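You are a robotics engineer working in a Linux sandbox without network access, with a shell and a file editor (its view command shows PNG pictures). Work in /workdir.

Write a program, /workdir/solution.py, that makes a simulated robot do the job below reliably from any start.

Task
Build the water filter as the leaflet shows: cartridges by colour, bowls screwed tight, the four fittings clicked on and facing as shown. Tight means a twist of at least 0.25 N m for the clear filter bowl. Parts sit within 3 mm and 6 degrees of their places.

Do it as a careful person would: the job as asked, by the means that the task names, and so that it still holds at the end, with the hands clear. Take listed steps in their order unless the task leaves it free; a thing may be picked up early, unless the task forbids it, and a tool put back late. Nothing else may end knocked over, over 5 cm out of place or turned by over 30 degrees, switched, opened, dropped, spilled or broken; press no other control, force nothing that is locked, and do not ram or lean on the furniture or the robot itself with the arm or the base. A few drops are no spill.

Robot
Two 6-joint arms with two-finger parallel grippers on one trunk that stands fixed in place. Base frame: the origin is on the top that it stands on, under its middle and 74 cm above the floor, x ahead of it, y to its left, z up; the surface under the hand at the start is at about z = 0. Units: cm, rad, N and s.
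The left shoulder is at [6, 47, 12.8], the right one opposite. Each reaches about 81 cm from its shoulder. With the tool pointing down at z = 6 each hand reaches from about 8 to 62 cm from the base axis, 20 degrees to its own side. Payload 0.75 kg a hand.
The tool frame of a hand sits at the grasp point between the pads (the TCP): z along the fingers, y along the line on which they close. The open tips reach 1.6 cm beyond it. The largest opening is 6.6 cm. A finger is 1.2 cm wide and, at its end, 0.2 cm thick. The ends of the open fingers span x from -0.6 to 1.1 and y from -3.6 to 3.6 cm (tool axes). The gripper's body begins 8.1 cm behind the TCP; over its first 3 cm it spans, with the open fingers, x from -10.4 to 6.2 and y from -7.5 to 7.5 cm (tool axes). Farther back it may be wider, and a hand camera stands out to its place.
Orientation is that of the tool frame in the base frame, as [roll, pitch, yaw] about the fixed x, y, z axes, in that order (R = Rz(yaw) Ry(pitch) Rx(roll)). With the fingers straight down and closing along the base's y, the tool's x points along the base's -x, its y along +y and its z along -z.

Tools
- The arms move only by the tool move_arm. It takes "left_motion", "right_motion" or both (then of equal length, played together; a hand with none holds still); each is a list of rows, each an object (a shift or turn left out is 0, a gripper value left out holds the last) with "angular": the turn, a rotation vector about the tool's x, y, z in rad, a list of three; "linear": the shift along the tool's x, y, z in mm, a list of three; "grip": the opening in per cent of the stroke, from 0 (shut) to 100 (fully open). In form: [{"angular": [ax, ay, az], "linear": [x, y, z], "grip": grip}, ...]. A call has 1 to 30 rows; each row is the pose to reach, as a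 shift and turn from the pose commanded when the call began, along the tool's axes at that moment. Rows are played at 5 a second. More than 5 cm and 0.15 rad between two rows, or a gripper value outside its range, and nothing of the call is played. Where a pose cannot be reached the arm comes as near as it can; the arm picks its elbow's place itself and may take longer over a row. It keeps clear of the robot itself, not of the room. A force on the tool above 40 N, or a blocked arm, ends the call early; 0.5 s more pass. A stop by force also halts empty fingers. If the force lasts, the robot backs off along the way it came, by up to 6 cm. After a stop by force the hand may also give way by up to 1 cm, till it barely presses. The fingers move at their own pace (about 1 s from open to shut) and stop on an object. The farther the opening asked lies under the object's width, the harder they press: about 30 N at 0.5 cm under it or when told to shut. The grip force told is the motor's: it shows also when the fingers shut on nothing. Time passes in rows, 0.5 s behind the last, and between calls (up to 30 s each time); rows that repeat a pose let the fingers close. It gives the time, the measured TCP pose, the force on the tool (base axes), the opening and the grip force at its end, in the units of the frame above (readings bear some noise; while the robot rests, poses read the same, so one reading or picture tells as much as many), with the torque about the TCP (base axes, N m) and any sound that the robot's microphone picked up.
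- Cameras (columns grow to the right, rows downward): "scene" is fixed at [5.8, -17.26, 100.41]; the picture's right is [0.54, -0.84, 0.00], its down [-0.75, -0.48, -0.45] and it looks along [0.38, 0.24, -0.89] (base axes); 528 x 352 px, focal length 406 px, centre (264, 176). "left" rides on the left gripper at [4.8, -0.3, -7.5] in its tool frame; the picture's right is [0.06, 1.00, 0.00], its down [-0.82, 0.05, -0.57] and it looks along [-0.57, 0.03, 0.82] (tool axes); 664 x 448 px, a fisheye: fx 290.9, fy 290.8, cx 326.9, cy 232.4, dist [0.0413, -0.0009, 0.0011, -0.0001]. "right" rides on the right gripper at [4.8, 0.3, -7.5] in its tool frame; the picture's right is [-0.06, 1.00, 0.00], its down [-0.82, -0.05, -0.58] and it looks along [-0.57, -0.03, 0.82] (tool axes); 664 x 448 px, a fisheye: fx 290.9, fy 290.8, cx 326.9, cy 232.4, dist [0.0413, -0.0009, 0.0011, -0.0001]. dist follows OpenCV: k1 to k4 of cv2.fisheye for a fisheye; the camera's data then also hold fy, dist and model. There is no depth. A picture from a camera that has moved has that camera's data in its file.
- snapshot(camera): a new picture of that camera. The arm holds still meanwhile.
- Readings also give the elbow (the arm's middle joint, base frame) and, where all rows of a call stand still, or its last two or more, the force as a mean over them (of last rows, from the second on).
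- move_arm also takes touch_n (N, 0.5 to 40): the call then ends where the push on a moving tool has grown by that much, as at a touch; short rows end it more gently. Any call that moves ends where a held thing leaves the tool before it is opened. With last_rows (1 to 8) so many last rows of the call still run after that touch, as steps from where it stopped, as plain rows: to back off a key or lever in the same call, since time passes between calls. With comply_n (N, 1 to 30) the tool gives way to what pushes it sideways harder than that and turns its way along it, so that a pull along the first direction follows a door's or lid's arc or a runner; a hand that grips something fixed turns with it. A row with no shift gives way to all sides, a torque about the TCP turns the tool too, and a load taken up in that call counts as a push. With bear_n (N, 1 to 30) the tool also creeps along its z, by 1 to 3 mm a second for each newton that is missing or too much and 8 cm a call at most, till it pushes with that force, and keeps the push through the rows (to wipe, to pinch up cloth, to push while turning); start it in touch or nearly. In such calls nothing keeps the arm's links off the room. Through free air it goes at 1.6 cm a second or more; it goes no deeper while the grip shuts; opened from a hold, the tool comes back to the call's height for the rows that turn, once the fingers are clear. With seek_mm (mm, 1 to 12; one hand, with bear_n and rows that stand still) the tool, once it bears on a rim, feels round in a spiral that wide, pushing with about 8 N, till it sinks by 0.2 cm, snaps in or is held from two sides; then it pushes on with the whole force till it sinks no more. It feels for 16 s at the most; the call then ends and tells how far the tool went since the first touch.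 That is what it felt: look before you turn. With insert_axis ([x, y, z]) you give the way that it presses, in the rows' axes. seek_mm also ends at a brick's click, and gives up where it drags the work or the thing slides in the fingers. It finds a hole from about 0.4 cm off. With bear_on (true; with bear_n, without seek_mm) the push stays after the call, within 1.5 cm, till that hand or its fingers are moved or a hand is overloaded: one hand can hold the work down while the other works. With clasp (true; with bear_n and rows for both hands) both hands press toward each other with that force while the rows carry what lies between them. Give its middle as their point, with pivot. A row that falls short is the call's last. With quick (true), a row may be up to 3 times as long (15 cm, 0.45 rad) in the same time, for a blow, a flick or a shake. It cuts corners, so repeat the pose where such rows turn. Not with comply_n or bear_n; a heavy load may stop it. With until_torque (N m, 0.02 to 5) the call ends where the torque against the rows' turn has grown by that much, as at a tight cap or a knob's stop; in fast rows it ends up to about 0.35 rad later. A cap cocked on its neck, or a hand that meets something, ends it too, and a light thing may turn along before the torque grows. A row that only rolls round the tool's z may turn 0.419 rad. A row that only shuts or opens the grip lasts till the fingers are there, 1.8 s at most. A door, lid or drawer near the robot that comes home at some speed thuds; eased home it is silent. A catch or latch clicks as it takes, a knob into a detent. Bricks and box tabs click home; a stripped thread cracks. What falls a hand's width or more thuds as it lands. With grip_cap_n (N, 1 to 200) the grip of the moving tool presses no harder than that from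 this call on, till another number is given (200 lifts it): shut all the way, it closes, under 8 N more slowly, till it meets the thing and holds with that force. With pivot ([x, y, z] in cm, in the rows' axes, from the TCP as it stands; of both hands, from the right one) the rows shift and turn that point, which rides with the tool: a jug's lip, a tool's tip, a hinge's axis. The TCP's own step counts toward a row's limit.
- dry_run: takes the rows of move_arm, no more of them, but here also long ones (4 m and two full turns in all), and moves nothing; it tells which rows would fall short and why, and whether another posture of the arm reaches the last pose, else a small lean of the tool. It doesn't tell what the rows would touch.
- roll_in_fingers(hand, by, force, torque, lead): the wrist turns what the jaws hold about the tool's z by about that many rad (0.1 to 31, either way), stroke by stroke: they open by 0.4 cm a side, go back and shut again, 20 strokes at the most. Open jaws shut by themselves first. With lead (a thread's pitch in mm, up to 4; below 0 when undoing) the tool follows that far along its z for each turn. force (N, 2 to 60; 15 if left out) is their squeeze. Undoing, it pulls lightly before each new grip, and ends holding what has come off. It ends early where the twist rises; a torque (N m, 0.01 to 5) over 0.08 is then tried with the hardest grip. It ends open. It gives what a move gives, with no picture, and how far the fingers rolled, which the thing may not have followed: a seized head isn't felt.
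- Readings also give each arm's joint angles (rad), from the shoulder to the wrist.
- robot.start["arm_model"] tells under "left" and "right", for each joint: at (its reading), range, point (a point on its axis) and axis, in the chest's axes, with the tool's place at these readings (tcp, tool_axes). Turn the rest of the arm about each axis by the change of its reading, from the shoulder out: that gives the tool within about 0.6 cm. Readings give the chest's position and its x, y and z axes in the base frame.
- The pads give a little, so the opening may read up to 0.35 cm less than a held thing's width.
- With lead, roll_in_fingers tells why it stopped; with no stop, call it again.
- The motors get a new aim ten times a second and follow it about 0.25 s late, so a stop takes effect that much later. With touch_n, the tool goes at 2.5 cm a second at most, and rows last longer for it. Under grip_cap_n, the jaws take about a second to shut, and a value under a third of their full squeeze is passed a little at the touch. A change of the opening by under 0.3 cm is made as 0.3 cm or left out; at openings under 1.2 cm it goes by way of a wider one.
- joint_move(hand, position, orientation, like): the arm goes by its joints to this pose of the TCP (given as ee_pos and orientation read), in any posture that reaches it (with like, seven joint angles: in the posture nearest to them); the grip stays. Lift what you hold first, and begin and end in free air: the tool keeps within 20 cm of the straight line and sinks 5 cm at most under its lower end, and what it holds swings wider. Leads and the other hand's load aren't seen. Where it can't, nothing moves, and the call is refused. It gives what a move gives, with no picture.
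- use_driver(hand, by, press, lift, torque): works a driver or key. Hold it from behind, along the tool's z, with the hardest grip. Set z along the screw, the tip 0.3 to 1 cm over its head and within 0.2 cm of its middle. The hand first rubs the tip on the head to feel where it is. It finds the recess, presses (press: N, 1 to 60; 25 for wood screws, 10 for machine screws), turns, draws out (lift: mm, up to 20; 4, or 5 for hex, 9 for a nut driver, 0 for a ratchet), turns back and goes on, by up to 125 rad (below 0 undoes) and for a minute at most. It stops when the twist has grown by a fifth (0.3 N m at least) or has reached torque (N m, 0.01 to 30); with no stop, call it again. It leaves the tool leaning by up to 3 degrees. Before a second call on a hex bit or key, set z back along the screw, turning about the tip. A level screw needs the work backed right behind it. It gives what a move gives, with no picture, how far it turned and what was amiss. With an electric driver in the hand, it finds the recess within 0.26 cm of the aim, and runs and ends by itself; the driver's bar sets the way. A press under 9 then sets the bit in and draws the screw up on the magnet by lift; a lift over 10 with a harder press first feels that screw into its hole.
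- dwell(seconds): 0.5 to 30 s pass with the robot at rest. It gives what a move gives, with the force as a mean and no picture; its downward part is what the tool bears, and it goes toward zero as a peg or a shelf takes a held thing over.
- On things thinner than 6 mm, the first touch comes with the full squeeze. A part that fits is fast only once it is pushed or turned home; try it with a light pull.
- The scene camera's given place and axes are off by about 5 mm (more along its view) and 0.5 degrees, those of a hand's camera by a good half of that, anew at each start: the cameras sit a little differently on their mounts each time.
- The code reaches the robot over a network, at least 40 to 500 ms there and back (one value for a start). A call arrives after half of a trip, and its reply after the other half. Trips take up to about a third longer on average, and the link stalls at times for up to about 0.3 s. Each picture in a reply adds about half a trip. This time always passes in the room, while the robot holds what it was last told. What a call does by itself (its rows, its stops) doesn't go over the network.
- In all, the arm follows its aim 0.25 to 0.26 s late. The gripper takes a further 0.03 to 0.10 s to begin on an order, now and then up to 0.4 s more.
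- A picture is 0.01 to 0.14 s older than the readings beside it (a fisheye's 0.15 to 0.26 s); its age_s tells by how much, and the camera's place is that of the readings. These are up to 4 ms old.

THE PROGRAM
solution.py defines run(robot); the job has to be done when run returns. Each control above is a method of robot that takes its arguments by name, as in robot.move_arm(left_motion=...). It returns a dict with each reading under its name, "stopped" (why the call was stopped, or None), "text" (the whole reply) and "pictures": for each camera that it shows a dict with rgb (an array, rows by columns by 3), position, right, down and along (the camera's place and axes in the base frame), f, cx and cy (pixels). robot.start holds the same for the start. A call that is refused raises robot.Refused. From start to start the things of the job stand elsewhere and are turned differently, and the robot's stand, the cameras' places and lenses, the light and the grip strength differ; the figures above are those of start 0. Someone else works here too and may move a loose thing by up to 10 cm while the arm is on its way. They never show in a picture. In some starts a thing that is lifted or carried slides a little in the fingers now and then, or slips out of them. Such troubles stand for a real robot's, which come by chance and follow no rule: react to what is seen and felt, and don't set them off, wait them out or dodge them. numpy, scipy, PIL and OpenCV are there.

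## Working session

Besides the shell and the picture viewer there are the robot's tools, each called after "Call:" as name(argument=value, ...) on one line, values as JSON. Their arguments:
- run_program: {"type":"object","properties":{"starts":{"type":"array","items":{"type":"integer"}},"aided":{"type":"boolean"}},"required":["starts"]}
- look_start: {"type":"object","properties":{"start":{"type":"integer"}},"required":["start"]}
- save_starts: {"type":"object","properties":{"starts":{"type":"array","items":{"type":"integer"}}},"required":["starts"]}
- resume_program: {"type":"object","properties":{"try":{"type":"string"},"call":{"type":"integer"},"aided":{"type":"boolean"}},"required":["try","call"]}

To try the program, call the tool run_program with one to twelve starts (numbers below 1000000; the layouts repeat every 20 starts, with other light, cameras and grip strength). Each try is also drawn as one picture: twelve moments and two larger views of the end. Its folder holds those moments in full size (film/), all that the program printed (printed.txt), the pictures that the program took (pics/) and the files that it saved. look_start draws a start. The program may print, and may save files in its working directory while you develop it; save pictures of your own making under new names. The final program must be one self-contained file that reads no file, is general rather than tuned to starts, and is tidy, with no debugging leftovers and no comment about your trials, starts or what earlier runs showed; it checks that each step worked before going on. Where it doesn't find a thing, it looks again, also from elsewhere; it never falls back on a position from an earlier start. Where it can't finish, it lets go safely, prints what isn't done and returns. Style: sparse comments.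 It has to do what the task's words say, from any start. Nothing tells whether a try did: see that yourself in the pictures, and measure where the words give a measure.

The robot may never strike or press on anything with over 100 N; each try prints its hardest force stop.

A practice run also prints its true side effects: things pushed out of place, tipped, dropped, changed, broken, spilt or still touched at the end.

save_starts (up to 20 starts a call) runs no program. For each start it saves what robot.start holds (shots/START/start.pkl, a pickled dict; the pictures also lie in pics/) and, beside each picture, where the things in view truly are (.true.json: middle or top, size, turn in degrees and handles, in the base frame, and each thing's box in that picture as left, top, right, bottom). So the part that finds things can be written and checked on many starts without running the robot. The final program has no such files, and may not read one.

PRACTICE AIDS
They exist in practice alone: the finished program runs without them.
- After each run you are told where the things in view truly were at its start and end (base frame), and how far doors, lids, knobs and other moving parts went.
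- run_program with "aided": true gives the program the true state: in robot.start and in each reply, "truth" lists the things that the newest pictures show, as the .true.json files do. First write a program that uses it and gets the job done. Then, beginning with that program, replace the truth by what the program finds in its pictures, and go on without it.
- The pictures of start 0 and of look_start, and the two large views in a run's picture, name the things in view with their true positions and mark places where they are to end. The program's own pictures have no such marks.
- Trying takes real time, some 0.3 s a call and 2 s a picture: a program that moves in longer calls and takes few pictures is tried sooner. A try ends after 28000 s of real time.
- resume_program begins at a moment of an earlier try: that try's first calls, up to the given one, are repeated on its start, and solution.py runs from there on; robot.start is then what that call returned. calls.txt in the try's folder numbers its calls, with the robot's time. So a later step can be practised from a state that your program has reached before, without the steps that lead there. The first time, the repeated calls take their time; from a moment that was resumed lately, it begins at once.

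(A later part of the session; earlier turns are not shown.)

```bash
cd /workdir && cat src/a_geom.py src/c_parts.py src/d_chain.py src/e_arm.py
```

```text
from collections import namedtuple
from contextlib import suppress
from itertools import product

import cv2
import numpy as np
from scipy.spatial import ConvexHull
from scipy.spatial.transform import Rotation

X, Y, Z = np.eye(3)


def turn(w):
    return cv2.Rodrigues(np.array(w, float))[0]


def turn_of(R):
    return Rotation.from_matrix(R).as_rotvec()


def frame(p=(0, 0, 0), R=np.eye(3)):
    T = np.eye(4)
    T[:3, :3], T[:3, 3] = R, p
    return T


def inv(T):
    return frame(-T[:3, :3].T @ T[:3, 3], T[:3, :3].T)


def carry(T, P):
    return np.asarray(P, float) @ T[:3, :3].T + T[:3, 3]


def twist(x, about=(0, 0, 0)):
    """Shift x[:3] and turn x[3:6] about a point."""
    R = turn(x[3:6])
    return frame(x[:3] + about - R @ about, R)


def unit(v):
    return v / (np.linalg.norm(v, axis=-1, keepdims=True) + 1e-12)


def norm(v):
    return float(np.linalg.norm(v))


def gap(T, goal):
    """The shift and turn from one pose to another, in the axes they are given in."""
    return np.r_[goal[:3, 3] - T[:3, 3], turn_of(goal[:3, :3] @ T[:3, :3].T)]


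def upright(p, yaw=0.0):
    return frame(p, turn(Z * yaw))


def pointing(heading, lean):
    """The tool's axes with the fingers down, leaning toward a heading with the camera beneath."""
    return turn(Z * heading) @ turn(-Y * lean) @ np.diag([-1.0, 1, -1])


def heading_of(T):
    """Where a part or a hand faces, in degrees, going by its y axis."""
    return float(np.degrees(np.arctan2(-T[0, 1], T[1, 1])))


def tilt_of(T):
    return float(np.degrees(np.arccos(np.clip(T[2, 2], -1, 1))))
class Grip:
    """Where a part is taken: the pads close on `width` at `point`, and the tips go `dip` beyond it.

    The hand comes from one of the `sides`; with one of the `leans` it can take the part straight to its seat.
    """

    def __init__(self, point, width, dip, sides=range(-180, 180, 10), leans=range(0, 51, 5), wall=0.0):
        self.point, self.width, self.dip, self.sides, self.leans = np.array(point, float), width, dip, sides, leans
        self.wall = wall  # how far to the side of the point the pads close
        self.opening = min(STROKE, width + (1.3 if wall else 1.8))
        self.pieces, self.play = None, np.array([1, 0.4, 1, 0.12, 0.3, 0.12])  # how it shows and shifts in the fingers

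    def hand(self, side, lean):
        """The hand's pose in the part's frame."""
        R, slant = pointing(np.radians(side), np.radians(lean)), np.radians(min(abs(lean), 50))
        depth = max(1.55 - (self.dip - 0.5 * np.sin(slant)) / np.cos(slant), 0.3)
        return frame(self.point - R @ [0.25 + 0.13 * depth, -self.wall, depth], R)


class Kind:
    """A sort of part. Its frame stands under its middle, with x away from the robot when it is fitted."""

    def __init__(self, name, pieces, posts, grips=(), ups=(Z,), rest=frame(), stand=(), mouth=1.3,
                 faces=False, squeeze=200, pushes=(6,), pushed_at=None, clarity=0.55):
        self.name, self.pieces, self.grips, self.faces = name, pieces, grips, faces
        self.posts = np.array(posts, float)  # upright cylinders round it: x, y, radius, top
        self.stand = np.array(stand, float).reshape(-1, 4)  # the same for what it rests on in the kit
        self.rest = rest  # how it stands in the kit
        self.ups = unit(np.array(ups, float))  # the directions that can point up when it has fallen
        self.mouth = mouth  # how high over its seat it meets what takes it
        self.squeeze, self.pushes = squeeze, pushes  # the forces with which it is held and pushed on
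        self.clarity = clarity  # the share of its outline that has to be seen
        self.points = np.vstack([piece.points for piece in pieces])
        self.middle = (self.points.min(0) + self.points.max(0)) / 2
        self.top = self.points[:, 2].max()
        self.pushed_at = pushed_at or (self.top, 0)  # the height and the opening at which fingertips push it home

    def heights(self, T):
        z = carry(T, self.points)[:, 2]
        return z.min(), z.max()

    def laid(self, R, spot):
        """Its pose when it is turned by R and touches down with its middle over a spot."""
        return frame(spot - R @ self.middle * [1, 1, 0] - Z * self.heights(frame(R=R))[0], R)

    def falls(self):
        """The ways in which it can lie."""
        for up in self.ups:
            R = turn(unit(np.cross(up, Z) + 1e-6 * Y) * np.arccos(up[2]))
            count = 1 if abs(up[2]) == 1 and not self.faces else 18
            yield from (turn(Z * 2 * np.pi * k / count) @ R for k in range(count))


def cartridge(colour, name):
    return Kind(name + ' cartridge', [
        lathe([(1.84, 0), (1.84, 0.62)], 'white', weight=0.3),
        lathe([(1.8, 0.62), (1.8, 7.2)], colour),
        lathe([(1.84, 7.2), (1.84, 7.8)], 'white'),
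        lathe([(0.6, 7.8), (0.6, 7.81)], 'dark'),
    ], [(0, 0, 1.85, 7.8)], [Grip((0, 0, 6.2), 3.62, 1.5)], (Z, X),
        mouth=1.9, pushes=(6, 12, 20, 28), pushed_at=(7.8, 2.0))


STROKE = 6.6
CIRCLE = np.array([[np.cos(a), np.sin(a), 0] for a in np.linspace(0, 2 * np.pi, 49)])
ARCH = CIRCLE[:25, [0, 2, 1]]
NECK = np.vstack([2.2 * Z, 2.3 * ARCH[:13] + [-2.3, 0, 8.4], 1.5 * ARCH[12:] + [-3.73, 0, 9.2], [-5.23, 0, 8]])
PEG = [(0, 0, 0.45, 1.3)]
FRONT, FLANK, ANY_LEAN = (0, 180), (-90, 90), sorted(range(-50, 51, 5), key=abs)

RING = Kind('seal ring', [
    Tube(2.62 * CIRCLE + 0.24 * Z, 0.24, 'red'),
], [(0, 0, 2.9, 0.5)], [Grip((0, 0, 0.24), 0.48, 0.7, wall=2.62)], rest=frame(0.74 * Z), mouth=1.45, squeeze=10,
    stand=[(x, y, 0.3, 0.74) for x in np.linspace(-2.8, 2.8, 12) for y in (-0.8, 0.8)])
CARTRIDGES = {'yellow': cartridge('yellow', 'yellow'), 'dark': cartridge('dark', 'black'), 'green': cartridge('green', 'green')}
PLUG = Kind('end plug', [
    lathe([(0.45, 0), (0.55, 0.2), (0.55, 1.04)], 'blue', weight=0.3),
    lathe([(1.49, 1.04), (1.49, 1.32), (1.41, 1.4)], 'blue'),
    lathe([(0.79, 1.4), (0.79, 2.3), (0.69, 2.4)], 'blue'),
], [(0, 0, 1.5, 2.4)], [Grip((0, 0, 2.0), 1.58, 0.5), Grip((0, 0, 1.2), 2.98, 0.8, leans=())],
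    (Z, (0.74, 0, 0.67), (0.82, 0, -0.57), -Z), frame(0.1 * Z), [(0, 0, 1, 1.14)], 1.1, pushes=(6, 12, 20, 28))
BOWL = Kind('bowl', [
    lathe([(2.9, 0), (2.9, 2.0)], 'band', sides=48),
    lathe([(2.75, 2.0), (2.7, 9.03), (2.4, 9.51), (1.7, 9.72)], 'glass', sides=48),
], [(0, 0, 2.9, 9.6)], [Grip((0, 0, 8.0), 5.4, 1.3, leans=range(0, 36, 5))], (Z, X, -Z), mouth=9.5)
ELBOW = Kind('inlet elbow', [
    lathe([(0.98, 0), (0.98, 2.92), (0.7, 3.2)], 'grey'),
    lathe([(0.8, 0), (0.8, 2.6)], 'grey', 2.4 * Z, Y),
    lathe([(0.64, 2.6), (0.64, 2.9)], 'blue', 2.4 * Z, Y),
], [(0, 0, 1, 3.2), (0, 2.0, 0.9, 3.2)], [Grip((0, 0.8, 2.4), 3.6, 1.2, FRONT, ANY_LEAN)],
    (Z, X, -X), stand=PEG, faces=True)
GAUGE = Kind('gauge', [
    lathe([(0.98, 0), (0.98, 2.1)], 'dark'),
    lathe([(1.56, 0.81), (1.69, 0.68), (1.69, -0.66), (1.56, -0.79)], 'dark', 3.7 * Z, X),
    lathe([(1.49, -0.79), (1.49, -0.84)], 'white', 3.7 * Z, X),
], [(0, 0.8, 1, 5.4), (0, -0.8, 1, 5.4)],
    [Grip((0, 0, 3.7), 3.38, 1.2, FRONT, ANY_LEAN), Grip((0, 0, 3.7), 1.65, 1.2, FLANK, ())],
    (Z, X, -X, (0, 1, 0.2), (0, -1, 0.2)), stand=PEG, faces=True)
LEVER = Kind('lever', [
    lathe([(0.975, 0), (0.975, 2.14)], 'red'),
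    block((-3.4, -0.49, 2.0), (0.9, 0.49, 3.0), 'red', 0.29),
], [(0, 0, 1, 3), (-2.4, 0, 1, 3)],
    [Grip((0, 0, 1.5), 1.95, 1.0, FRONT, ANY_LEAN), Grip((-1.22, 0, 2.5), 4.33, 0.8, FLANK, ())],
    (Z, (0.14, 1, 0), (0.14, -1, 0), -Z), stand=PEG, faces=True)
SPOUT = Kind('spout', [
    lathe([(0.98, 0), (0.98, 2.1)]),
    lathe([(0.91, 2.1), (0.91, 2.2)], 'mirror', weight=3),  # its shoulder mirrors the gripper
    Tube(NECK, 0.41, 'chrome'),
], [(0, 0, 1, 11.2), (-2.6, 0, 1, 11.2), (-5.2, 0, 1, 11.2)],
    [Grip((-0.25, 0, 3.75), 0.94, 1.3, (180,), (-5, -10, -15)), Grip((0, 0, 4.5), 0.94, 0.8, FLANK, (-50, -45, 45, 50))],
    (Y, -Y), frame(0.1 * Z, turn((0.005, -0.097, -0.015))), PEG,
    faces=True, pushes=(3,), pushed_at=(2.2, 2.7), clarity=0.45)
SPOUT.grips[0].pieces = [*SPOUT.pieces[:2], Tube(NECK, 0.47, None)]
SPOUT.grips[0].play = np.array([1, 0.15, 0.3, 0.01, 0.01, 0.01])

SLAB = 2.6
SOCKETS = [np.array([2.4, y, SLAB]) for y in (8.6, 0, -8.6)]
PINS = {kind: np.array([-4.41, y, SLAB]) for kind, y in ((ELBOW, 11.6), (GAUGE, 4.3), (LEVER, -4.3), (SPOUT, -11.6))}
BASE = Kind('base', [
    block((-6.4, -13.8, 0.25), (6.4, 13.8, SLAB), 'white', 0.35, 0.5),
    *[block(s + [-5.007, -1.293, -0.01], s + [-3.313, 1.293, 0.01], c) for s, c in zip(SOCKETS, CARTRIDGES)],
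    *[lathe([(0.487, 0), (0.487, 1.08), (0.365, 1.29)], 'yellow', p) for p in PINS.values()],
    *[lathe([(2.3, 0), (2.3, 1.4)], 'white', s, weight=0) for s in SOCKETS],
    *[lathe([(1.94, 1.415), (1.94, 1.425)], 'dark', s, weight=0.4) for s in SOCKETS],
], [(x, y, 3.4, SLAB) for x in (-3.5, 3.5) for y in np.linspace(-11, 11, 6)]
    + [(*s[:2], 2.3, SLAB + 1.9) for s in SOCKETS] + [(*p[:2], 0.5, SLAB + 1.3) for p in PINS.values()])

STEPS = [
    *[(RING, frame(SOCKETS[k]), f'socket {k + 1}') for k in (2, 1, 0)],
    *[(list(CARTRIDGES.values())[k], frame(SOCKETS[k]), f'socket {k + 1}') for k in (2, 1, 0)],
    *[(PLUG, frame(SOCKETS[k] + 6.82 * Z), f'cartridge {k + 1}') for k in (2, 1, 0)],
    *[(BOWL, frame(SOCKETS[k] + 0.4 * Z), f'socket {k + 1}') for k in (0, 1, 2)],
    *[(kind, frame(PINS[kind]), 'its pin') for kind in (GAUGE, ELBOW, LEVER, SPOUT)],
]

FINGER = [
    (np.array([[0.945, 0.03, 1.552], [0.915, 0.18, 1.5], [-0.049, -0.007, 1.465], [1.692, 2.073, -2.5],
               [-1.47, 0.381, -2.5], [2.0, 0.15, -2.5], [-1.17, 1.2, -2.5]]), 'dark'),
    (np.array([[2.3, 0.1, -2.2], [2.0, 2.2, -2.2], [-1.5, 0.25, -2.2], [3.4, 0.1, -5.2], [-2.8, 0.55, -5.4],
               [3.4, 2.6, -5.2], [2.2, 2.6, -8], [-2.8, 0.55, -8], [-2.8, 2.6, -8], [2.2, 0.5, -8]]), None),
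]
TIP = np.array([(x, y, z) for y in (0, 0.25) for x, z in ((0.95, 1.55), (0.6, 1.52), (0.3, 1.5), (-0.05, 1.47), (1.05, 1.15),
                                                          (-0.2, 1.07), (1.15, 0.75), (-0.35, 0.67), (1.35, 0), (-0.6, 0))])
SHANK = np.vstack([FINGER[0][0][3:], FINGER[1][0]])
HOUSING = np.array([(x, y, -8.1) for x in (-2.2, 2.2) for y in np.linspace(-7.5, 7.5, 9)]
                   + [(x, y, z) for x, z in ((6.2, -8.3), (5.2, -7.2)) for y in (-1, 1)]
                   + [(x, y, z) for x, z in ((-10.4, -12), (-8.8, -10.5), (-6, -11), (-3.5, -9.3), (2.6, -12), (2.6, -16))
                      for y in (-2.4, 0, 2.4)])


def fingers(opening):
    return [Solid((points + Y * opening / 2) * [1, side, 1], colour) for side in (1, -1) for points, colour in FINGER]
JOINTS = [0, 1, 3, 4, 5, 6]
ARM_SCALE = np.array([1, 1, 1, 20, 20, 20])


class Chain:
    """The geometry of one arm."""

    def __init__(self, start, side):
        model = start['arm_model'][side]
        chest = frame(start['chest position'], Rotation.from_matrix(np.transpose(start['chest axes'])).as_matrix())
        self.at, self.range = np.array(model['at'])[JOINTS], np.array(model['range'])[JOINTS]
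        self.point = carry(chest, np.array(model['point'])[JOINTS])
        self.axis = unit(np.array(model['axis'])[JOINTS] @ chest[:3, :3].T)
        self.tool = chest @ frame(model['tcp'], Rotation.from_matrix(np.transpose(model['tool_axes'])).as_matrix())
        self.shoulder = self.point[1]

    def links(self, q):
        R, t, points, axes = np.eye(3), np.zeros(3), [], []
        for axis, point, angle in zip(self.axis, self.point, q - self.at):
            points.append(R @ point + t)
            axes.append(R @ axis)
            R = R @ turn(axis * angle)
            t = points[-1] - R @ point
        return frame(t, R) @ self.tool, np.array(points), np.array(axes)

    def pose(self, q):
        return self.links(q)[0]

    def jacobian(self, q):
        T, points, axes = self.links(q)
        return T, np.vstack([np.cross(axes, T[:3, 3] - points).T, axes.T])

    def solve(self, goal, q):
        """The joint angles near q that come closest to a pose, and by how much they miss it."""
        for _ in range(60):
            T, J = self.jacobian(q)
            miss, J = ARM_SCALE * gap(T, goal), ARM_SCALE[:, None] * J
            if norm(miss) < 1e-3:
                break
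            step = np.linalg.solve(J.T @ J + 0.2 * np.eye(6), J.T @ miss)
            q = np.clip(q + step * min(1, 0.4 / np.abs(step).max()), *self.range.T)
        return q, norm(miss)

    def load(self, q):
        """About what the arm's weight asks of the shoulder and the elbow, in N m."""
        T, p, axes = self.links(q)
        middles = np.array([0.25 * p[1] + 0.75 * p[2], (p[2] + p[4]) / 2, 0.55 * p[4] + 0.45 * T[:3, 3]])
        return np.array([np.sum(np.cross(middles[k - 1:] - p[k], -0.077 * Z) @ axes[k]) for k in (1, 2)])
MAT = 1.0

# Joint friction: how far each joint trails its aim, and the least step worth breaking it loose for.
TRAIL = np.array([2.2, 5.0, 6.5, 2.5, 5.5, 3.5]) * 1e-3
LEAST = np.array([0.6, 1.0, 1.0, 1.5, 1.5, 3.0]) * 1e-3
STIFFNESS = np.array([300, 240, 350, 80, 130, 80]) * 100  # N cm per rad


class Trouble(Exception):
    """A step didn't go as it should."""


class Refused(Trouble):
    """The robot would not make a move."""


def sounds(reply):
    return reply.get('text', '').partition('heard:')[2].partition('\n')[0]


class Arm:
    """One arm. Poses of its hand are those of the real fingers, not of the readings."""

    def __init__(self, robot, side, errors):
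        self.robot, self.side, self.sign = robot, side, 1 if side == 'left' else -1
        self.chain, self.x, self.snapped = Chain(robot.start, side), errors, False
        self.take(robot.start)
        self.aim, self.aim_known = self.q, False
        self.bias = np.zeros((2, 6))
        self.told_mount = inv(self.chain.pose(self.q)) @ View(robot.start['pictures'][side]).read
        self.mount, self.mount_share = self.told_mount, 0
        self.width, self.held, self.grasp, self.hold = STROKE, None, None, None
        self.looked_from = np.zeros(3)

    def take(self, reply):
        def read(name):
            return np.array(reply[f'{self.side}_{name}'], float)

        tool = frame(read('ee_pos'), Rotation.from_euler('xyz', read('orientation')).as_matrix())
        self.q = self.chain.solve(tool, read('joint angles')[JOINTS])[0]
        self.opening, self.force, self.torque = float(read('opening')), read('wrist_force'), read('torque')
        self.reply, self.stopped = reply, reply.get('stopped') or ''
        self.snapped |= 'snap' in sounds(reply)

    def camera(self, q, x=None):
        x = self.x if x is None else x
        return twist(x[6:12], self.chain.shoulder) @ self.chain.pose(q + x[:6]) @ self.told_mount @ twist(x[12:18] + x[18:])

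    def hand(self):
        return self.camera(self.q) @ inv(self.mount)

    def joints(self, hand, q):
        """The readings at which the hand has a pose, and by how much that is out of reach."""
        x = self.x
        tool = inv(twist(x[6:12], self.chain.shoulder)) @ hand @ self.mount @ inv(self.told_mount @ twist(x[12:18] + x[18:]))
        true, miss = self.chain.solve(tool, q + x[:6])
        return true - x[:6], miss

    def outward(self, point):
        """The heading from the shoulder to a point."""
        to = point - self.chain.shoulder
        return float(np.degrees(np.arctan2(to[1], to[0])))

    def roll(self, hand):
        return (heading_of(hand) - self.outward(hand[:3, 3]) + 180) % 360 - 180

    def reaches(self, hand, bend=0.6):
        to = hand[:3, 3] - 20 * hand[:3, 2] - self.chain.shoulder
        if not 17 < norm(to) < 60:
            return False
        waist = np.pi / 2 + self.sign * np.arctan2(to[1], to[0])
        q, miss = self.joints(hand, np.array([waist, 0.3, 1.3, 0, 1.2, -np.radians(self.roll(hand))]))
        return miss < 0.05 and q[2] > bend and np.all((q > self.chain.range[:, 0] + 0.1) & (q < self.chain.range[:, 1] - 0.1))

    def lag(self, q, way):
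        """Where the joints come to rest, relative to their aims, after moving in the given ways."""
        load = self.chain.load(q)[0]
        middle, trail = self.bias.mean(0), TRAIL + (self.bias[0] - self.bias[1]) / 2
        middle[1:3] += 3.1e-3 * load + 3e-3, 6e-3
        trail[1] += 2.05e-3 * abs(load)
        return middle - way * trail

    def call(self, control, **how):
        """Runs a control that leaves the motors' aim unknown."""
        try:
            self.take(getattr(self.robot, control)(**how))
        except self.robot.Refused as refusal:
            raise Refused(f'a move was refused ({refusal})')
        self.aim, self.aim_known = self.q - self.lag(self.q, 0), False
        if self.held and ('left the tool' in self.stopped or self.opening < min(self.grasp.width - 0.45, 0.7 * self.grasp.width)):
            thing = self.let_go()
            raise Trouble(f'the {thing.kind.name} left the fingers')
        return self.reply

    def let_go(self):
        thing, self.held = self.held, None
        thing.place(self.hand() @ self.hold)
        return thing

    def send(self, aims, **how):
        """Plays joint aims; tells whether all were played."""
        poses = [self.chain.pose(self.aim)]
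        for aim in aims:
            last, step = poses[-1], gap(poses[-1], self.chain.pose(aim))
            parts = int(max(norm(step[:3]) / 4.8, norm(step[3:]) / 0.145)) + 1
            poses += [twist(step * (k + 1) / parts, last[:3, 3]) @ last for k in range(parts)]
        for first in range(0, len(poses) - 1, 30):
            steps = [inv(poses[first]) @ T for T in poses[first + 1:first + 31]]
            rows = [{'linear': (10 * T[:3, 3]).tolist(), 'angular': turn_of(T[:3, :3]).tolist(),
                     'grip': 100 * self.width / STROKE} for T in steps]
            known = self.aim_known
            reply = self.call('move_arm', **{self.side + '_motion': rows}, **how)
            if reply['stopped'] or 'out of reach' in reply['text'] or 'bear_n' in how:
                return False
            self.aim, self.aim_known = aims[-1], known
        return True

    def jump(self, aim):
        """In free air: sets the motors' aim outright."""
        T = self.chain.pose(aim)
        try:
            self.call('joint_move', hand=self.side, position=T[:3, 3].tolist(), like=np.insert(aim, 2, 0).tolist(),
                      orientation=Rotation.from_matrix(T[:3, :3]).as_euler('xyz').tolist())
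        except Refused:
            self.send([aim] * 2)
        else:
            self.aim, self.aim_known = aim, True
        if self.stopped:
            self.aim, self.aim_known = self.q - self.lag(self.q, 0), False
            raise Trouble(f'the {self.side} hand met something')

    def learn(self, goal, way, gain):
        off = gain * np.clip(self.q - goal, -0.012, 0.012) * (np.abs(way) == 1)
        self.bias += off * np.array([1 - 0.5 * way, 1 + 0.5 * way])

    def course(self, hands):
        """The aims that lead the hand through poses against the joints' friction; where and how the joints arrive."""
        q, way, aims = self.q, np.zeros(6), []
        for hand in hands:
            goal, miss = self.joints(hand, q)
            if miss > 0.5:
                raise Trouble(f'the {self.side} arm cannot reach {hand[:3, 3].round()}')
            way, q = np.clip(way + (goal - q) / (2 * LEAST), -1, 1), goal
            aims.append(q - self.lag(q, way))
        return aims, q, way

    def follow(self, hands, free=True, **how):
        aims, q, way = self.course(hands)
        done = self.send(aims + aims[-1:] * 2 + [q - self.lag(q, 0)], **how)
        if done and free:
            self.learn(q, way, 0.1)
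        return done

    def give(self, q, force, torque=0.0):
        """How far the joints yield when the hand pushes straight down and twists about the upright."""
        return self.chain.jacobian(q)[1].T @ np.r_[-force * Z, 100 * torque * Z] / STIFFNESS

    def press(self, goal, force):
        """Pushes straight down toward a pose, up to a force, and eases off again."""
        start = self.hand()
        shares = np.linspace(0, 1, 9)[1:]
        aims, q, _ = self.course([twist(gap(start, goal) * s, start[:3, 3]) @ start for s in shares])
        give, rest = self.give(q, force), q - self.lag(q, 0)
        rising = [aim + s * give for aim, s in zip(aims, shares)]
        return self.send(rising + rising[-1:] * 3 + [rest + give / 2, rest])

    def move(self, *goals, step=2.0, **how):
        """Moves in straight lines, easing in and out."""
        hands = [self.hand()]
        for goal in goals:
            start, way = hands[-1], gap(hands[-1], goal)
            rows = max(norm(way[:3]) / step, norm(way[3:]) / 0.09)
            shares = np.linspace(0, 1, int(1.25 * rows) + 2)[1:]
            shares -= 0.08 * np.sin(2 * np.pi * shares)
            hands += [twist(way * s, start[:3, 3]) @ start for s in shares]
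        return self.follow(hands[1:], **how)

    def settle(self, goal, within, point=(0, 0, 0), tries=4):
        """In free air: nudges the hand till a point that rides with it is where the goal puts it."""
        for nudges in range(tries + 1):
            hand = self.hand()
            off = carry(goal, point) - carry(hand, point)
            close = norm(off[:2]) < within * (1 + nudges / 4) and abs(off[2]) < 0.1 + within + 0.04 * nudges
            there = close and norm(gap(hand, goal)[3:]) < 0.02
            if there or nudges == tries:
                break
            q = self.joints(goal, self.q)[0]
            way = np.sign(q - self.q) * (np.abs(q - self.q) > LEAST)
            self.jump(q - self.lag(q, way))
            self.learn(q, way, 0.2)
        if nudges:
            self.jump(self.q - self.lag(self.q, 0))
        return there

    def regain(self):
        if not self.aim_known:
            self.jump(self.aim)

    def relax(self):
        self.send([self.q - self.lag(self.q, 0)] * 2)

    def grip(self, width, force=200):
        self.width = float(np.clip(width, 0, STROKE))
        self.send([self.aim] * 3, grip_cap_n=force)

    def look(self):
        reply = self.robot.snapshot(camera=self.side)
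        view = View(reply['pictures'][self.side])
        self.snapped |= 'snap' in sounds(reply)
        self.q = view.q = self.chain.solve(view.read @ inv(self.told_mount), self.q)[0]
        view.arm, view.fingers = self, fingers(self.opening)
        return view

    def find_fingers(self, view):
        """Measures where the camera sits on the hand."""
        spread = np.array([0.3, 0.3, 0.35, 0.005, 0.005, 0.005])
        fit = Fit(view, view.fingers, lambda x: twist(x * spread) @ inv(self.told_mount), 6, lambda T: [])
        if fit.share > max(self.mount_share, 0.8):
            self.mount, self.mount_share = inv(fit.place(fit.x)), fit.share
```

```bash
cd /workdir && cat src/f_bench.py src/g_job.py
```

```text
KIT = {RING: 3, PLUG: 3, CARTRIDGES['yellow']: 1, CARTRIDGES['green']: 1, LEVER: 1, BOWL: 3,
       CARTRIDGES['dark']: 1, GAUGE: 1, ELBOW: 1, SPOUT: 1}

# What pictures teach of each arm: its joints' offsets, the place of its root, the place of its camera,
# and an error that holds only near one pose. Then the base's x, y and yaw.
ARM_SPREAD = np.r_[0.02, 0.012, 0.01, 0.05, 0.035, 0.05, np.repeat([0.5, 0.008, 0.3, 0.006, 0.04, 0.0025], 3)]
SPREAD = np.r_[ARM_SPREAD, ARM_SPREAD, 2.0, 2.0, 0.06]
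CREEP, SHOVE = np.array([0.015, 0.015, 0.0004]), np.array([1.2, 1.2, 0.1])  # how the base may have moved
STANDING = np.array([0.5, 0.5, 0.2, 0.008, 0.008, 0.1])
LIKELY = np.array([0.5, 0.5, 0.3, 0.03, 0.03, 0.1])
FALLEN = np.array([0.5, 0.5, 0.5, 0.15, 0.15, 0.2])


class Thing:
    """A part: loose at `pose` in the robot's frame, or fitted at `seat` in the base's."""

    def __init__(self, kind, pose, spread):
        self.kind, self.seat, self.lost, self.fast, self.moved = kind, None, False, False, False
        self.tries = []  # the poses from which a hand has gone for it
        self.place(pose, spread)

    def place(self, pose, spread=0.4 * STANDING):
        self.pose, self.doubt = pose, np.diag(spread ** 2)

    def middle(self):
        return carry(self.pose, self.kind.middle)


def merit(fit):
    return fit.share ** 2 * np.sqrt(fit.count)


def posts_of(posts, T):
    """Upright cylinders round a part that stands or lies at T: x, y, top, radius."""
    slant = np.sqrt(max(0, 1 - T[2, 2] ** 2))
    return np.vstack([np.c_[carry(T, np.c_[posts[:, :2], share * posts[:, 3]]) + slant * posts[:, 2:3] * Z, posts[:, 2]]
                      for share in ((1,) if T[2, 2] > 0.98 else (0.15, 0.5, 0.85))])


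class Bench:
    """Keeps track of what stands where."""

    def __init__(self, robot):
        self.robot, self.things, self.stands = robot, [], np.zeros((0, 4))
        self.x, self.doubt, self.landmarks = np.zeros(len(SPREAD)), np.diag(SPREAD ** 2), list(BASE.pieces)
        self.left, self.right = self.arms = [Arm(robot, side, self.x[self.share(side)]) for side in ('left', 'right')]

    def share(self, side):
        first = len(ARM_SPREAD) * (side == 'right')
        return slice(first, first + len(ARM_SPREAD))

    def base(self, x=None):
        x = self.x if x is None else x
        return upright((x[-3], x[-2], MAT), x[-1])

    def fix(self, thing, seat):
        """Counts a part as fitted; the opaque ones help to keep the base in sight."""
        thing.seat = seat
        if thing.kind in (*CARTRIDGES.values(), PLUG):
            self.landmarks += [Solid(carry(seat, p.points), p.colour, p.weight) for p in thing.kind.pieces]

    def standing(self, skip=None):
        """The base and the parts that aren't in a hand, with their poses."""
        base, away = self.base(), (skip, self.left.held, self.right.held)
        return [(BASE, base)] + [(t.kind, t.pose if t.seat is None else base @ t.seat)
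                                 for t in self.things if t not in away and not t.lost]

    def posts(self, skip=None):
        pedestals = [(*arm.chain.shoulder[:2], 20, 11.2) for arm in self.arms]
        return np.vstack([posts_of(kind.posts, T) for kind, T in self.standing(skip)] + pedestals)

    def room(self, points, posts):
        """How far each point is from the things that stand about."""
        beside = np.linalg.norm(points[:, None, :2] - posts[:, :2], axis=2) - posts[:, 3]
        above = points[:, None, 2] - posts[:, 2]
        return np.where((beside > 0) & (above > 0), np.hypot(beside, above), np.maximum(beside, above)).min(1)

    def floor(self, points, posts):
        """The height of what lies under each point."""
        over = np.linalg.norm(points[:, None, :2] - posts[:, :2], axis=2) < posts[:, 3] + 0.1
        return np.where(over, posts[:, 2], MAT).max(1)

    def scene(self, view, standing, camera=None):
        """The fingers, what they hold and things that stand about, in the frame of a hand's camera."""
        arm = view.arm
        back = inv(arm.camera(view.q) if camera is None else camera)
        held = [(arm.held.kind.pieces, inv(arm.mount) @ arm.hold)] if arm.held else []
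        return [(view.fingers, inv(arm.mount))] + [(kind.pieces, back @ T) for kind, T in standing] + held

    def track(self, view):
        """Improves what is known of the arm and of the base's place; tells whether the base was seen."""
        arm, mine = view.arm, self.share(view.arm.side)
        here, keep = arm.camera(view.q)[:3, 3], np.ones(len(self.x))
        keep[mine][18:], arm.looked_from = np.exp(-0.1 - norm(here - arm.looked_from) / 8), here
        self.x *= keep
        self.doubt = keep[:, None] * self.doubt * keep + np.diag((1 - keep ** 2) * SPREAD ** 2)
        others = self.standing()[1:]

        def sight(x):
            return inv(arm.camera(view.q, x[mine])) @ self.base(x)

        guess = sight(self.x)
        J = np.array([gap(guess, sight(self.x + 1e-4 * d)) for d in np.eye(len(self.x))]).T / 1e-4
        best = None
        for moved in (CREEP, SHOVE):
            doubt = self.doubt + np.diag(np.r_[np.zeros(len(self.x) - 3), moved ** 2])
            root = np.linalg.cholesky(J @ doubt @ J.T)
            fit = Fit(view, self.landmarks, lambda z: twist(root @ z, guess[:3, 3]) @ guess, 6,
                      lambda T: self.scene(view, others, self.base() @ inv(T)))
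            if best is None or fit.share > max(best[0].share + 0.15, 0.7) and fit.count > 60:
                best = fit, doubt, doubt @ J.T @ np.linalg.inv(root).T
            if fit.share > 0.75 or fit.edges.weight.sum() < 50:
                break
        fit, self.doubt, gain = best
        seen = fit.share > 0.6 and fit.count > 15
        if seen:
            self.x += gain @ fit.x
            self.doubt = self.doubt - gain @ (np.eye(6) - fit.cov) @ gain.T
        return seen

    def measure(self, view, thing, pose, doubt):
        """Fits a part near a pose. The fit holds the pose that it found, and the doubt that is left."""
        back, others = inv(view.arm.camera(view.q)), self.scene(view, self.standing(thing))
        root, middle = np.linalg.cholesky(doubt), carry(pose, thing.kind.middle)
        fit = Fit(view, thing.kind.pieces, lambda x: back @ twist(root @ x, middle) @ pose, 6, lambda T: others)
        fit.pose, fit.doubt = twist(root @ fit.x, middle) @ pose, root @ fit.cov @ root.T
        return fit

    def see(self, view, thing, slack, poses=None):
        """Looks for a part where it was, or at the best of some poses; tells whether it is there."""
        doubt = thing.doubt + np.diag(np.r_[slack, slack, 0.08, 0.004, 0.004, 0.01] ** 2)
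        fit = max((self.measure(view, thing, pose, doubt) for pose in poses or [thing.pose]), key=lambda f: f.share * f.count)
        seen = fit.share > thing.kind.clarity and fit.count > 20
        if seen:
            thing.pose, thing.doubt = fit.pose, fit.doubt
        return seen

    def see_held(self, view):
        """Measures how the part sits in the fingers; tells whether it was seen."""
        arm = view.arm
        pieces, others = arm.grasp.pieces or arm.held.kind.pieces, self.scene(view, self.standing())[:-1]
        fits = []
        for spread in (0.25, 0.8):
            play = spread * arm.grasp.play
            fit = Fit(view, pieces, lambda x: inv(arm.mount) @ twist(x * play) @ arm.hold, 6, lambda T: others)
            fits.append((fit.share - 0.1 * len(fits), fit.count, twist(fit.x * play) @ arm.hold))
            if fit.share > 0.7 and fit.count > 15:
                break
        share, count, hold = max(fits, key=lambda f: f[0])
        seen = share > 0.5 and count > 15
        if seen:
            arm.hold = hold
        return seen

    def search(self, view, thing, cells, spread):
        """The best fits of a part in the cells of a level grid, leaving out those on other parts."""
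        kind, camera = thing.kind, view.arm.camera(view.q)
        taken = np.array([carry(T, k.middle) for k, T in self.standing(thing)])

        def vacant(pose):
            return np.linalg.norm(taken - carry(pose, kind.middle), axis=1).min() > 1.8

        found = scan(view, camera, kind.pieces, cells, 5.0, self.scene(view, [])[:1])
        poses = [pose for score, pose in found[:40] if score > 0.25 and vacant(pose)]
        fits = [self.measure(view, thing, pose, np.diag(spread ** 2)) for pose in poses[:8]]
        return sorted((f for f in fits if f.share > kind.clarity + 0.11 and f.count > 25 and vacant(f.pose)), key=merit, reverse=True)

    def grid(self, middle, radius):
        """Spots on the mat and on the base round a point."""
        spots = np.array([[x, y, 0] for x in range(-35, 36, 5) for y in range(-35, 36, 5)], float)
        spots = spots[np.linalg.norm(spots, axis=1) < radius] + [*middle[:2], MAT]
        local = np.abs(carry(inv(self.base()), spots))
        return spots + SLAB * Z * ((local[:, :1] < 6.4) & (local[:, 1:2] < 13.8))

    def missing(self, kind):
        return KIT[kind] - sum(t.kind is kind for t in self.things)

    def collect(self, views):
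        """Looks all over some pictures for the parts of the kit that haven't been found; the clearest sightings count."""
        for kind in filter(self.missing, KIT):
            fits = []
            for view in views:
                spots = self.grid(view.arm.camera(view.q)[:3, 3], 33) * [1, 1, 0] + MAT * Z
                cells = [upright(p, self.x[-1]) @ kind.rest for p in spots[self.room(spots, self.posts()) > -1.5]]
                fits += self.search(view, Thing(kind, frame(), STANDING), cells, STANDING)
            for fit in sorted(fits, key=merit, reverse=True):
                if self.missing(kind) and self.room(fit.pose[None, :3, 3], self.posts())[0] > 1.2:
                    self.things.append(Thing(kind, fit.pose, 0.5 * STANDING))
                    stand = posts_of(kind.stand, upright((*fit.pose[:2, 3], MAT), self.x[-1]))
                    self.stands = np.vstack([self.stands, stand])
HIGH = 17.5


def pose(p, heading=0.0, lean=0.0):
    return frame(p, pointing(np.radians(heading), np.radians(lean)))


def raised(T, by):
    return frame(Z * by) @ T


class Scout(Bench):
    """Moves the hands about and finds the things."""

    def park(self, arm):
        goal = pose((24, 36 * arm.sign, 25), -20 * arm.sign)
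        if norm(gap(arm.hand(), goal)[:3]) > 4:
            self.travel(arm, goal)

    def make_way(self, arm):
        self.park(self.right if arm is self.left else self.left)

    def lowest(self, arm, hand):
        """The lowest point of the hand and its load."""
        low = min(hand[2, 3] - 1.7, carry(hand, HOUSING)[:, 2].min())
        return min(low, arm.held.kind.heights(hand @ arm.hold)[0] - 0.3) if arm.held else low

    def within_reach(self, arm, hand):
        """The pose, drawn toward the shoulder as far as it has to be."""
        for _ in range(30):
            if arm.reaches(hand, 0.5):
                break
            to = unit((arm.chain.shoulder - hand[:3, 3] + 20 * hand[:3, 2]) * [1, 1, 0])
            hand = frame(to if norm(hand[:2, 3] - arm.chain.shoulder[:2]) > 35 else -to) @ hand
        return hand

    def over(self, arm, hand, level):
        """The pose, raised till the hand and its load are above a level."""
        return self.within_reach(arm, raised(hand, max(0, level - self.lowest(arm, hand))))

    def climb(self, arm, level):
        if self.lowest(arm, arm.hand()) < level - 0.5:
            arm.move(self.over(arm, arm.hand(), level))

    def travel(self, arm, goal):
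        """Goes to a pose over the top of all that stands in between."""
        start = arm.hand()
        way = gap(start, goal)
        line = start[:3, 3] + np.linspace(0, 1, 20)[:, None] * way[:3]
        tops = [kind.heights(T)[1] for kind, T in self.standing()
                if np.linalg.norm(line[:, :2] - T[:2, 3], axis=1).min() < (18 if kind is BASE else 11)]
        unknown = not self.things or any(thing.lost and thing is not arm.held for thing in self.things)
        level = HIGH - 1.7 if unknown else max(tops, default=MAT) + 2.0
        if norm(way[:2]) < 1.5 and norm(way[3:]) < 0.2:
            level = MAT
        self.climb(arm, level)
        arm.regain()
        stops = [self.over(arm, goal, level)] if self.lowest(arm, goal) < level - 0.1 else []
        if abs(arm.roll(goal) - arm.roll(start)) > 120:
            middle = (arm.hand()[:3, 3] + goal[:3, 3]) / 2
            heading = arm.outward(middle) + (arm.roll(goal) + arm.roll(start)) / 2
            stops.insert(0, self.over(arm, pose(middle, heading), level))
        if not arm.move(*stops, goal):
            raise Trouble(f'the {arm.side} arm was stopped on its way')

    def look(self, arm, hand=None):
        """Takes a picture, from a pose if one is given, and keeps track of the base with it."""
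        if hand is not None:
            self.travel(arm, self.within_reach(arm, hand))
        view = arm.look()
        view.tracked = self.track(view)
        return view

    def visit(self, arm, x, y, z, heading, lean):
        """Looks from a pose that is given for the left hand, relative to the base."""
        view = self.look(arm, self.base() @ pose((x, y * arm.sign, z), heading * arm.sign, lean))
        arm.find_fingers(view)
        return view

    def find_base(self):
        view = View(self.robot.snapshot(camera='scene')['pictures']['scene'])
        cells = [upright((x, y, MAT), yaw) for x in range(15, 66, 10) for y in range(-30, 31, 10) for yaw in np.linspace(-0.6, 0.6, 13)]
        for _, guess in scan(view, view.read, BASE.pieces, cells, 10, [])[:4]:
            self.x[-3:] = *guess[:2, 3], turn_of(guess[:3, :3])[2]
            if self.visit(self.left, -1, 8, 18, 0, 0).tracked:
                return
        raise Trouble('the base was not found')

    def calibrate(self, arm):
        places = ((-1, 8, 18, 0, 0), (2, 6, 17, -50, 5), (2, -2, 17, -55, 35), (-2, 8, 17, -95, 15), (-9, 4, 17, 20, 20))
        for _ in range(2):
            if sum(self.visit(arm, *place).tracked for place in places) > 3 and arm.mount_share:
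                return
        raise Trouble(f'the {arm.side} camera could not be calibrated')

    def prepare(self):
        for arm in self.arms:
            self.park(arm)
        self.find_base()
        for places in (((-11, 4, 18, 0, 0), (-11, 24, 18, 0, 0), (1, 26, 18, 0, 0)),
                       ((-8, 10, 16, -40, 0), (-4, 20, 16, -40, 0), (-7, 32, 16, 30, 0), (-14, 22, 16, 20, 10))):
            views = []
            for arm in self.arms:
                if not self.things:
                    self.calibrate(arm)
                views += [self.visit(arm, *place) for place in places]
                self.park(arm)
            self.collect(views)
            if not any(map(self.missing, KIT)):
                return

    def sightings(self, view, thing, poses, spot):
        """Fits of a part that was lost: at the given poses, else anywhere round a spot and however it may lie."""
        kind, spots = thing.kind, self.grid(spot, 13)
        fits = [self.measure(view, thing, T, np.diag(LIKELY ** 2)) for T in poses]
        yield from sorted((f for f in fits if f.share > kind.clarity + 0.15 and f.count > 25), key=lambda f: -f.share)[:1]
        fits = self.search(view, thing, [upright(p, self.x[-1]) @ kind.rest for p in spots], STANDING)[:1]
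        fits += self.search(view, thing, [kind.laid(R, p) for p in spots for R in kind.falls()], FALLEN)[:2]
        yield from sorted(fits, key=lambda f: -f.share)

    def refind(self, thing, poses):
        """Looks round the place where a part was last seen, and then at it from another side."""
        last, poses = thing.middle(), [thing.pose, *poses]
        for x, y, heading in ((0, 0, 0), (0, 0, 50), (-9, 0, 0), (0, 12, 0), (0, -12, 0), (7, 0, -30),
                              (-10, 14, 0), (-10, -14, 0), (0, 26, 0), (0, -26, 0), (-20, 0, 0)):
            spot = np.r_[last[:2] + (x, y), HIGH]
            arm = min(self.arms, key=lambda a: norm(a.chain.shoulder - spot) + 0.3 * norm(a.hand()[:3, 3] - spot))
            self.make_way(arm)
            arm.width = STROKE
            for fit in self.sightings(self.look(arm, pose(spot, -heading * arm.sign)), thing, poses, spot):
                thing.pose, thing.doubt = fit.pose, fit.doubt
                turned = heading_of(arm.hand()) - np.copysign(60, arm.roll(arm.hand()))
                if self.see(self.look(arm, pose(np.r_[thing.middle()[:2], HIGH], turned)), thing, 0.15):
                    thing.lost = False
                    return
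        raise Trouble(f'the {thing.kind.name} was not found again')
```

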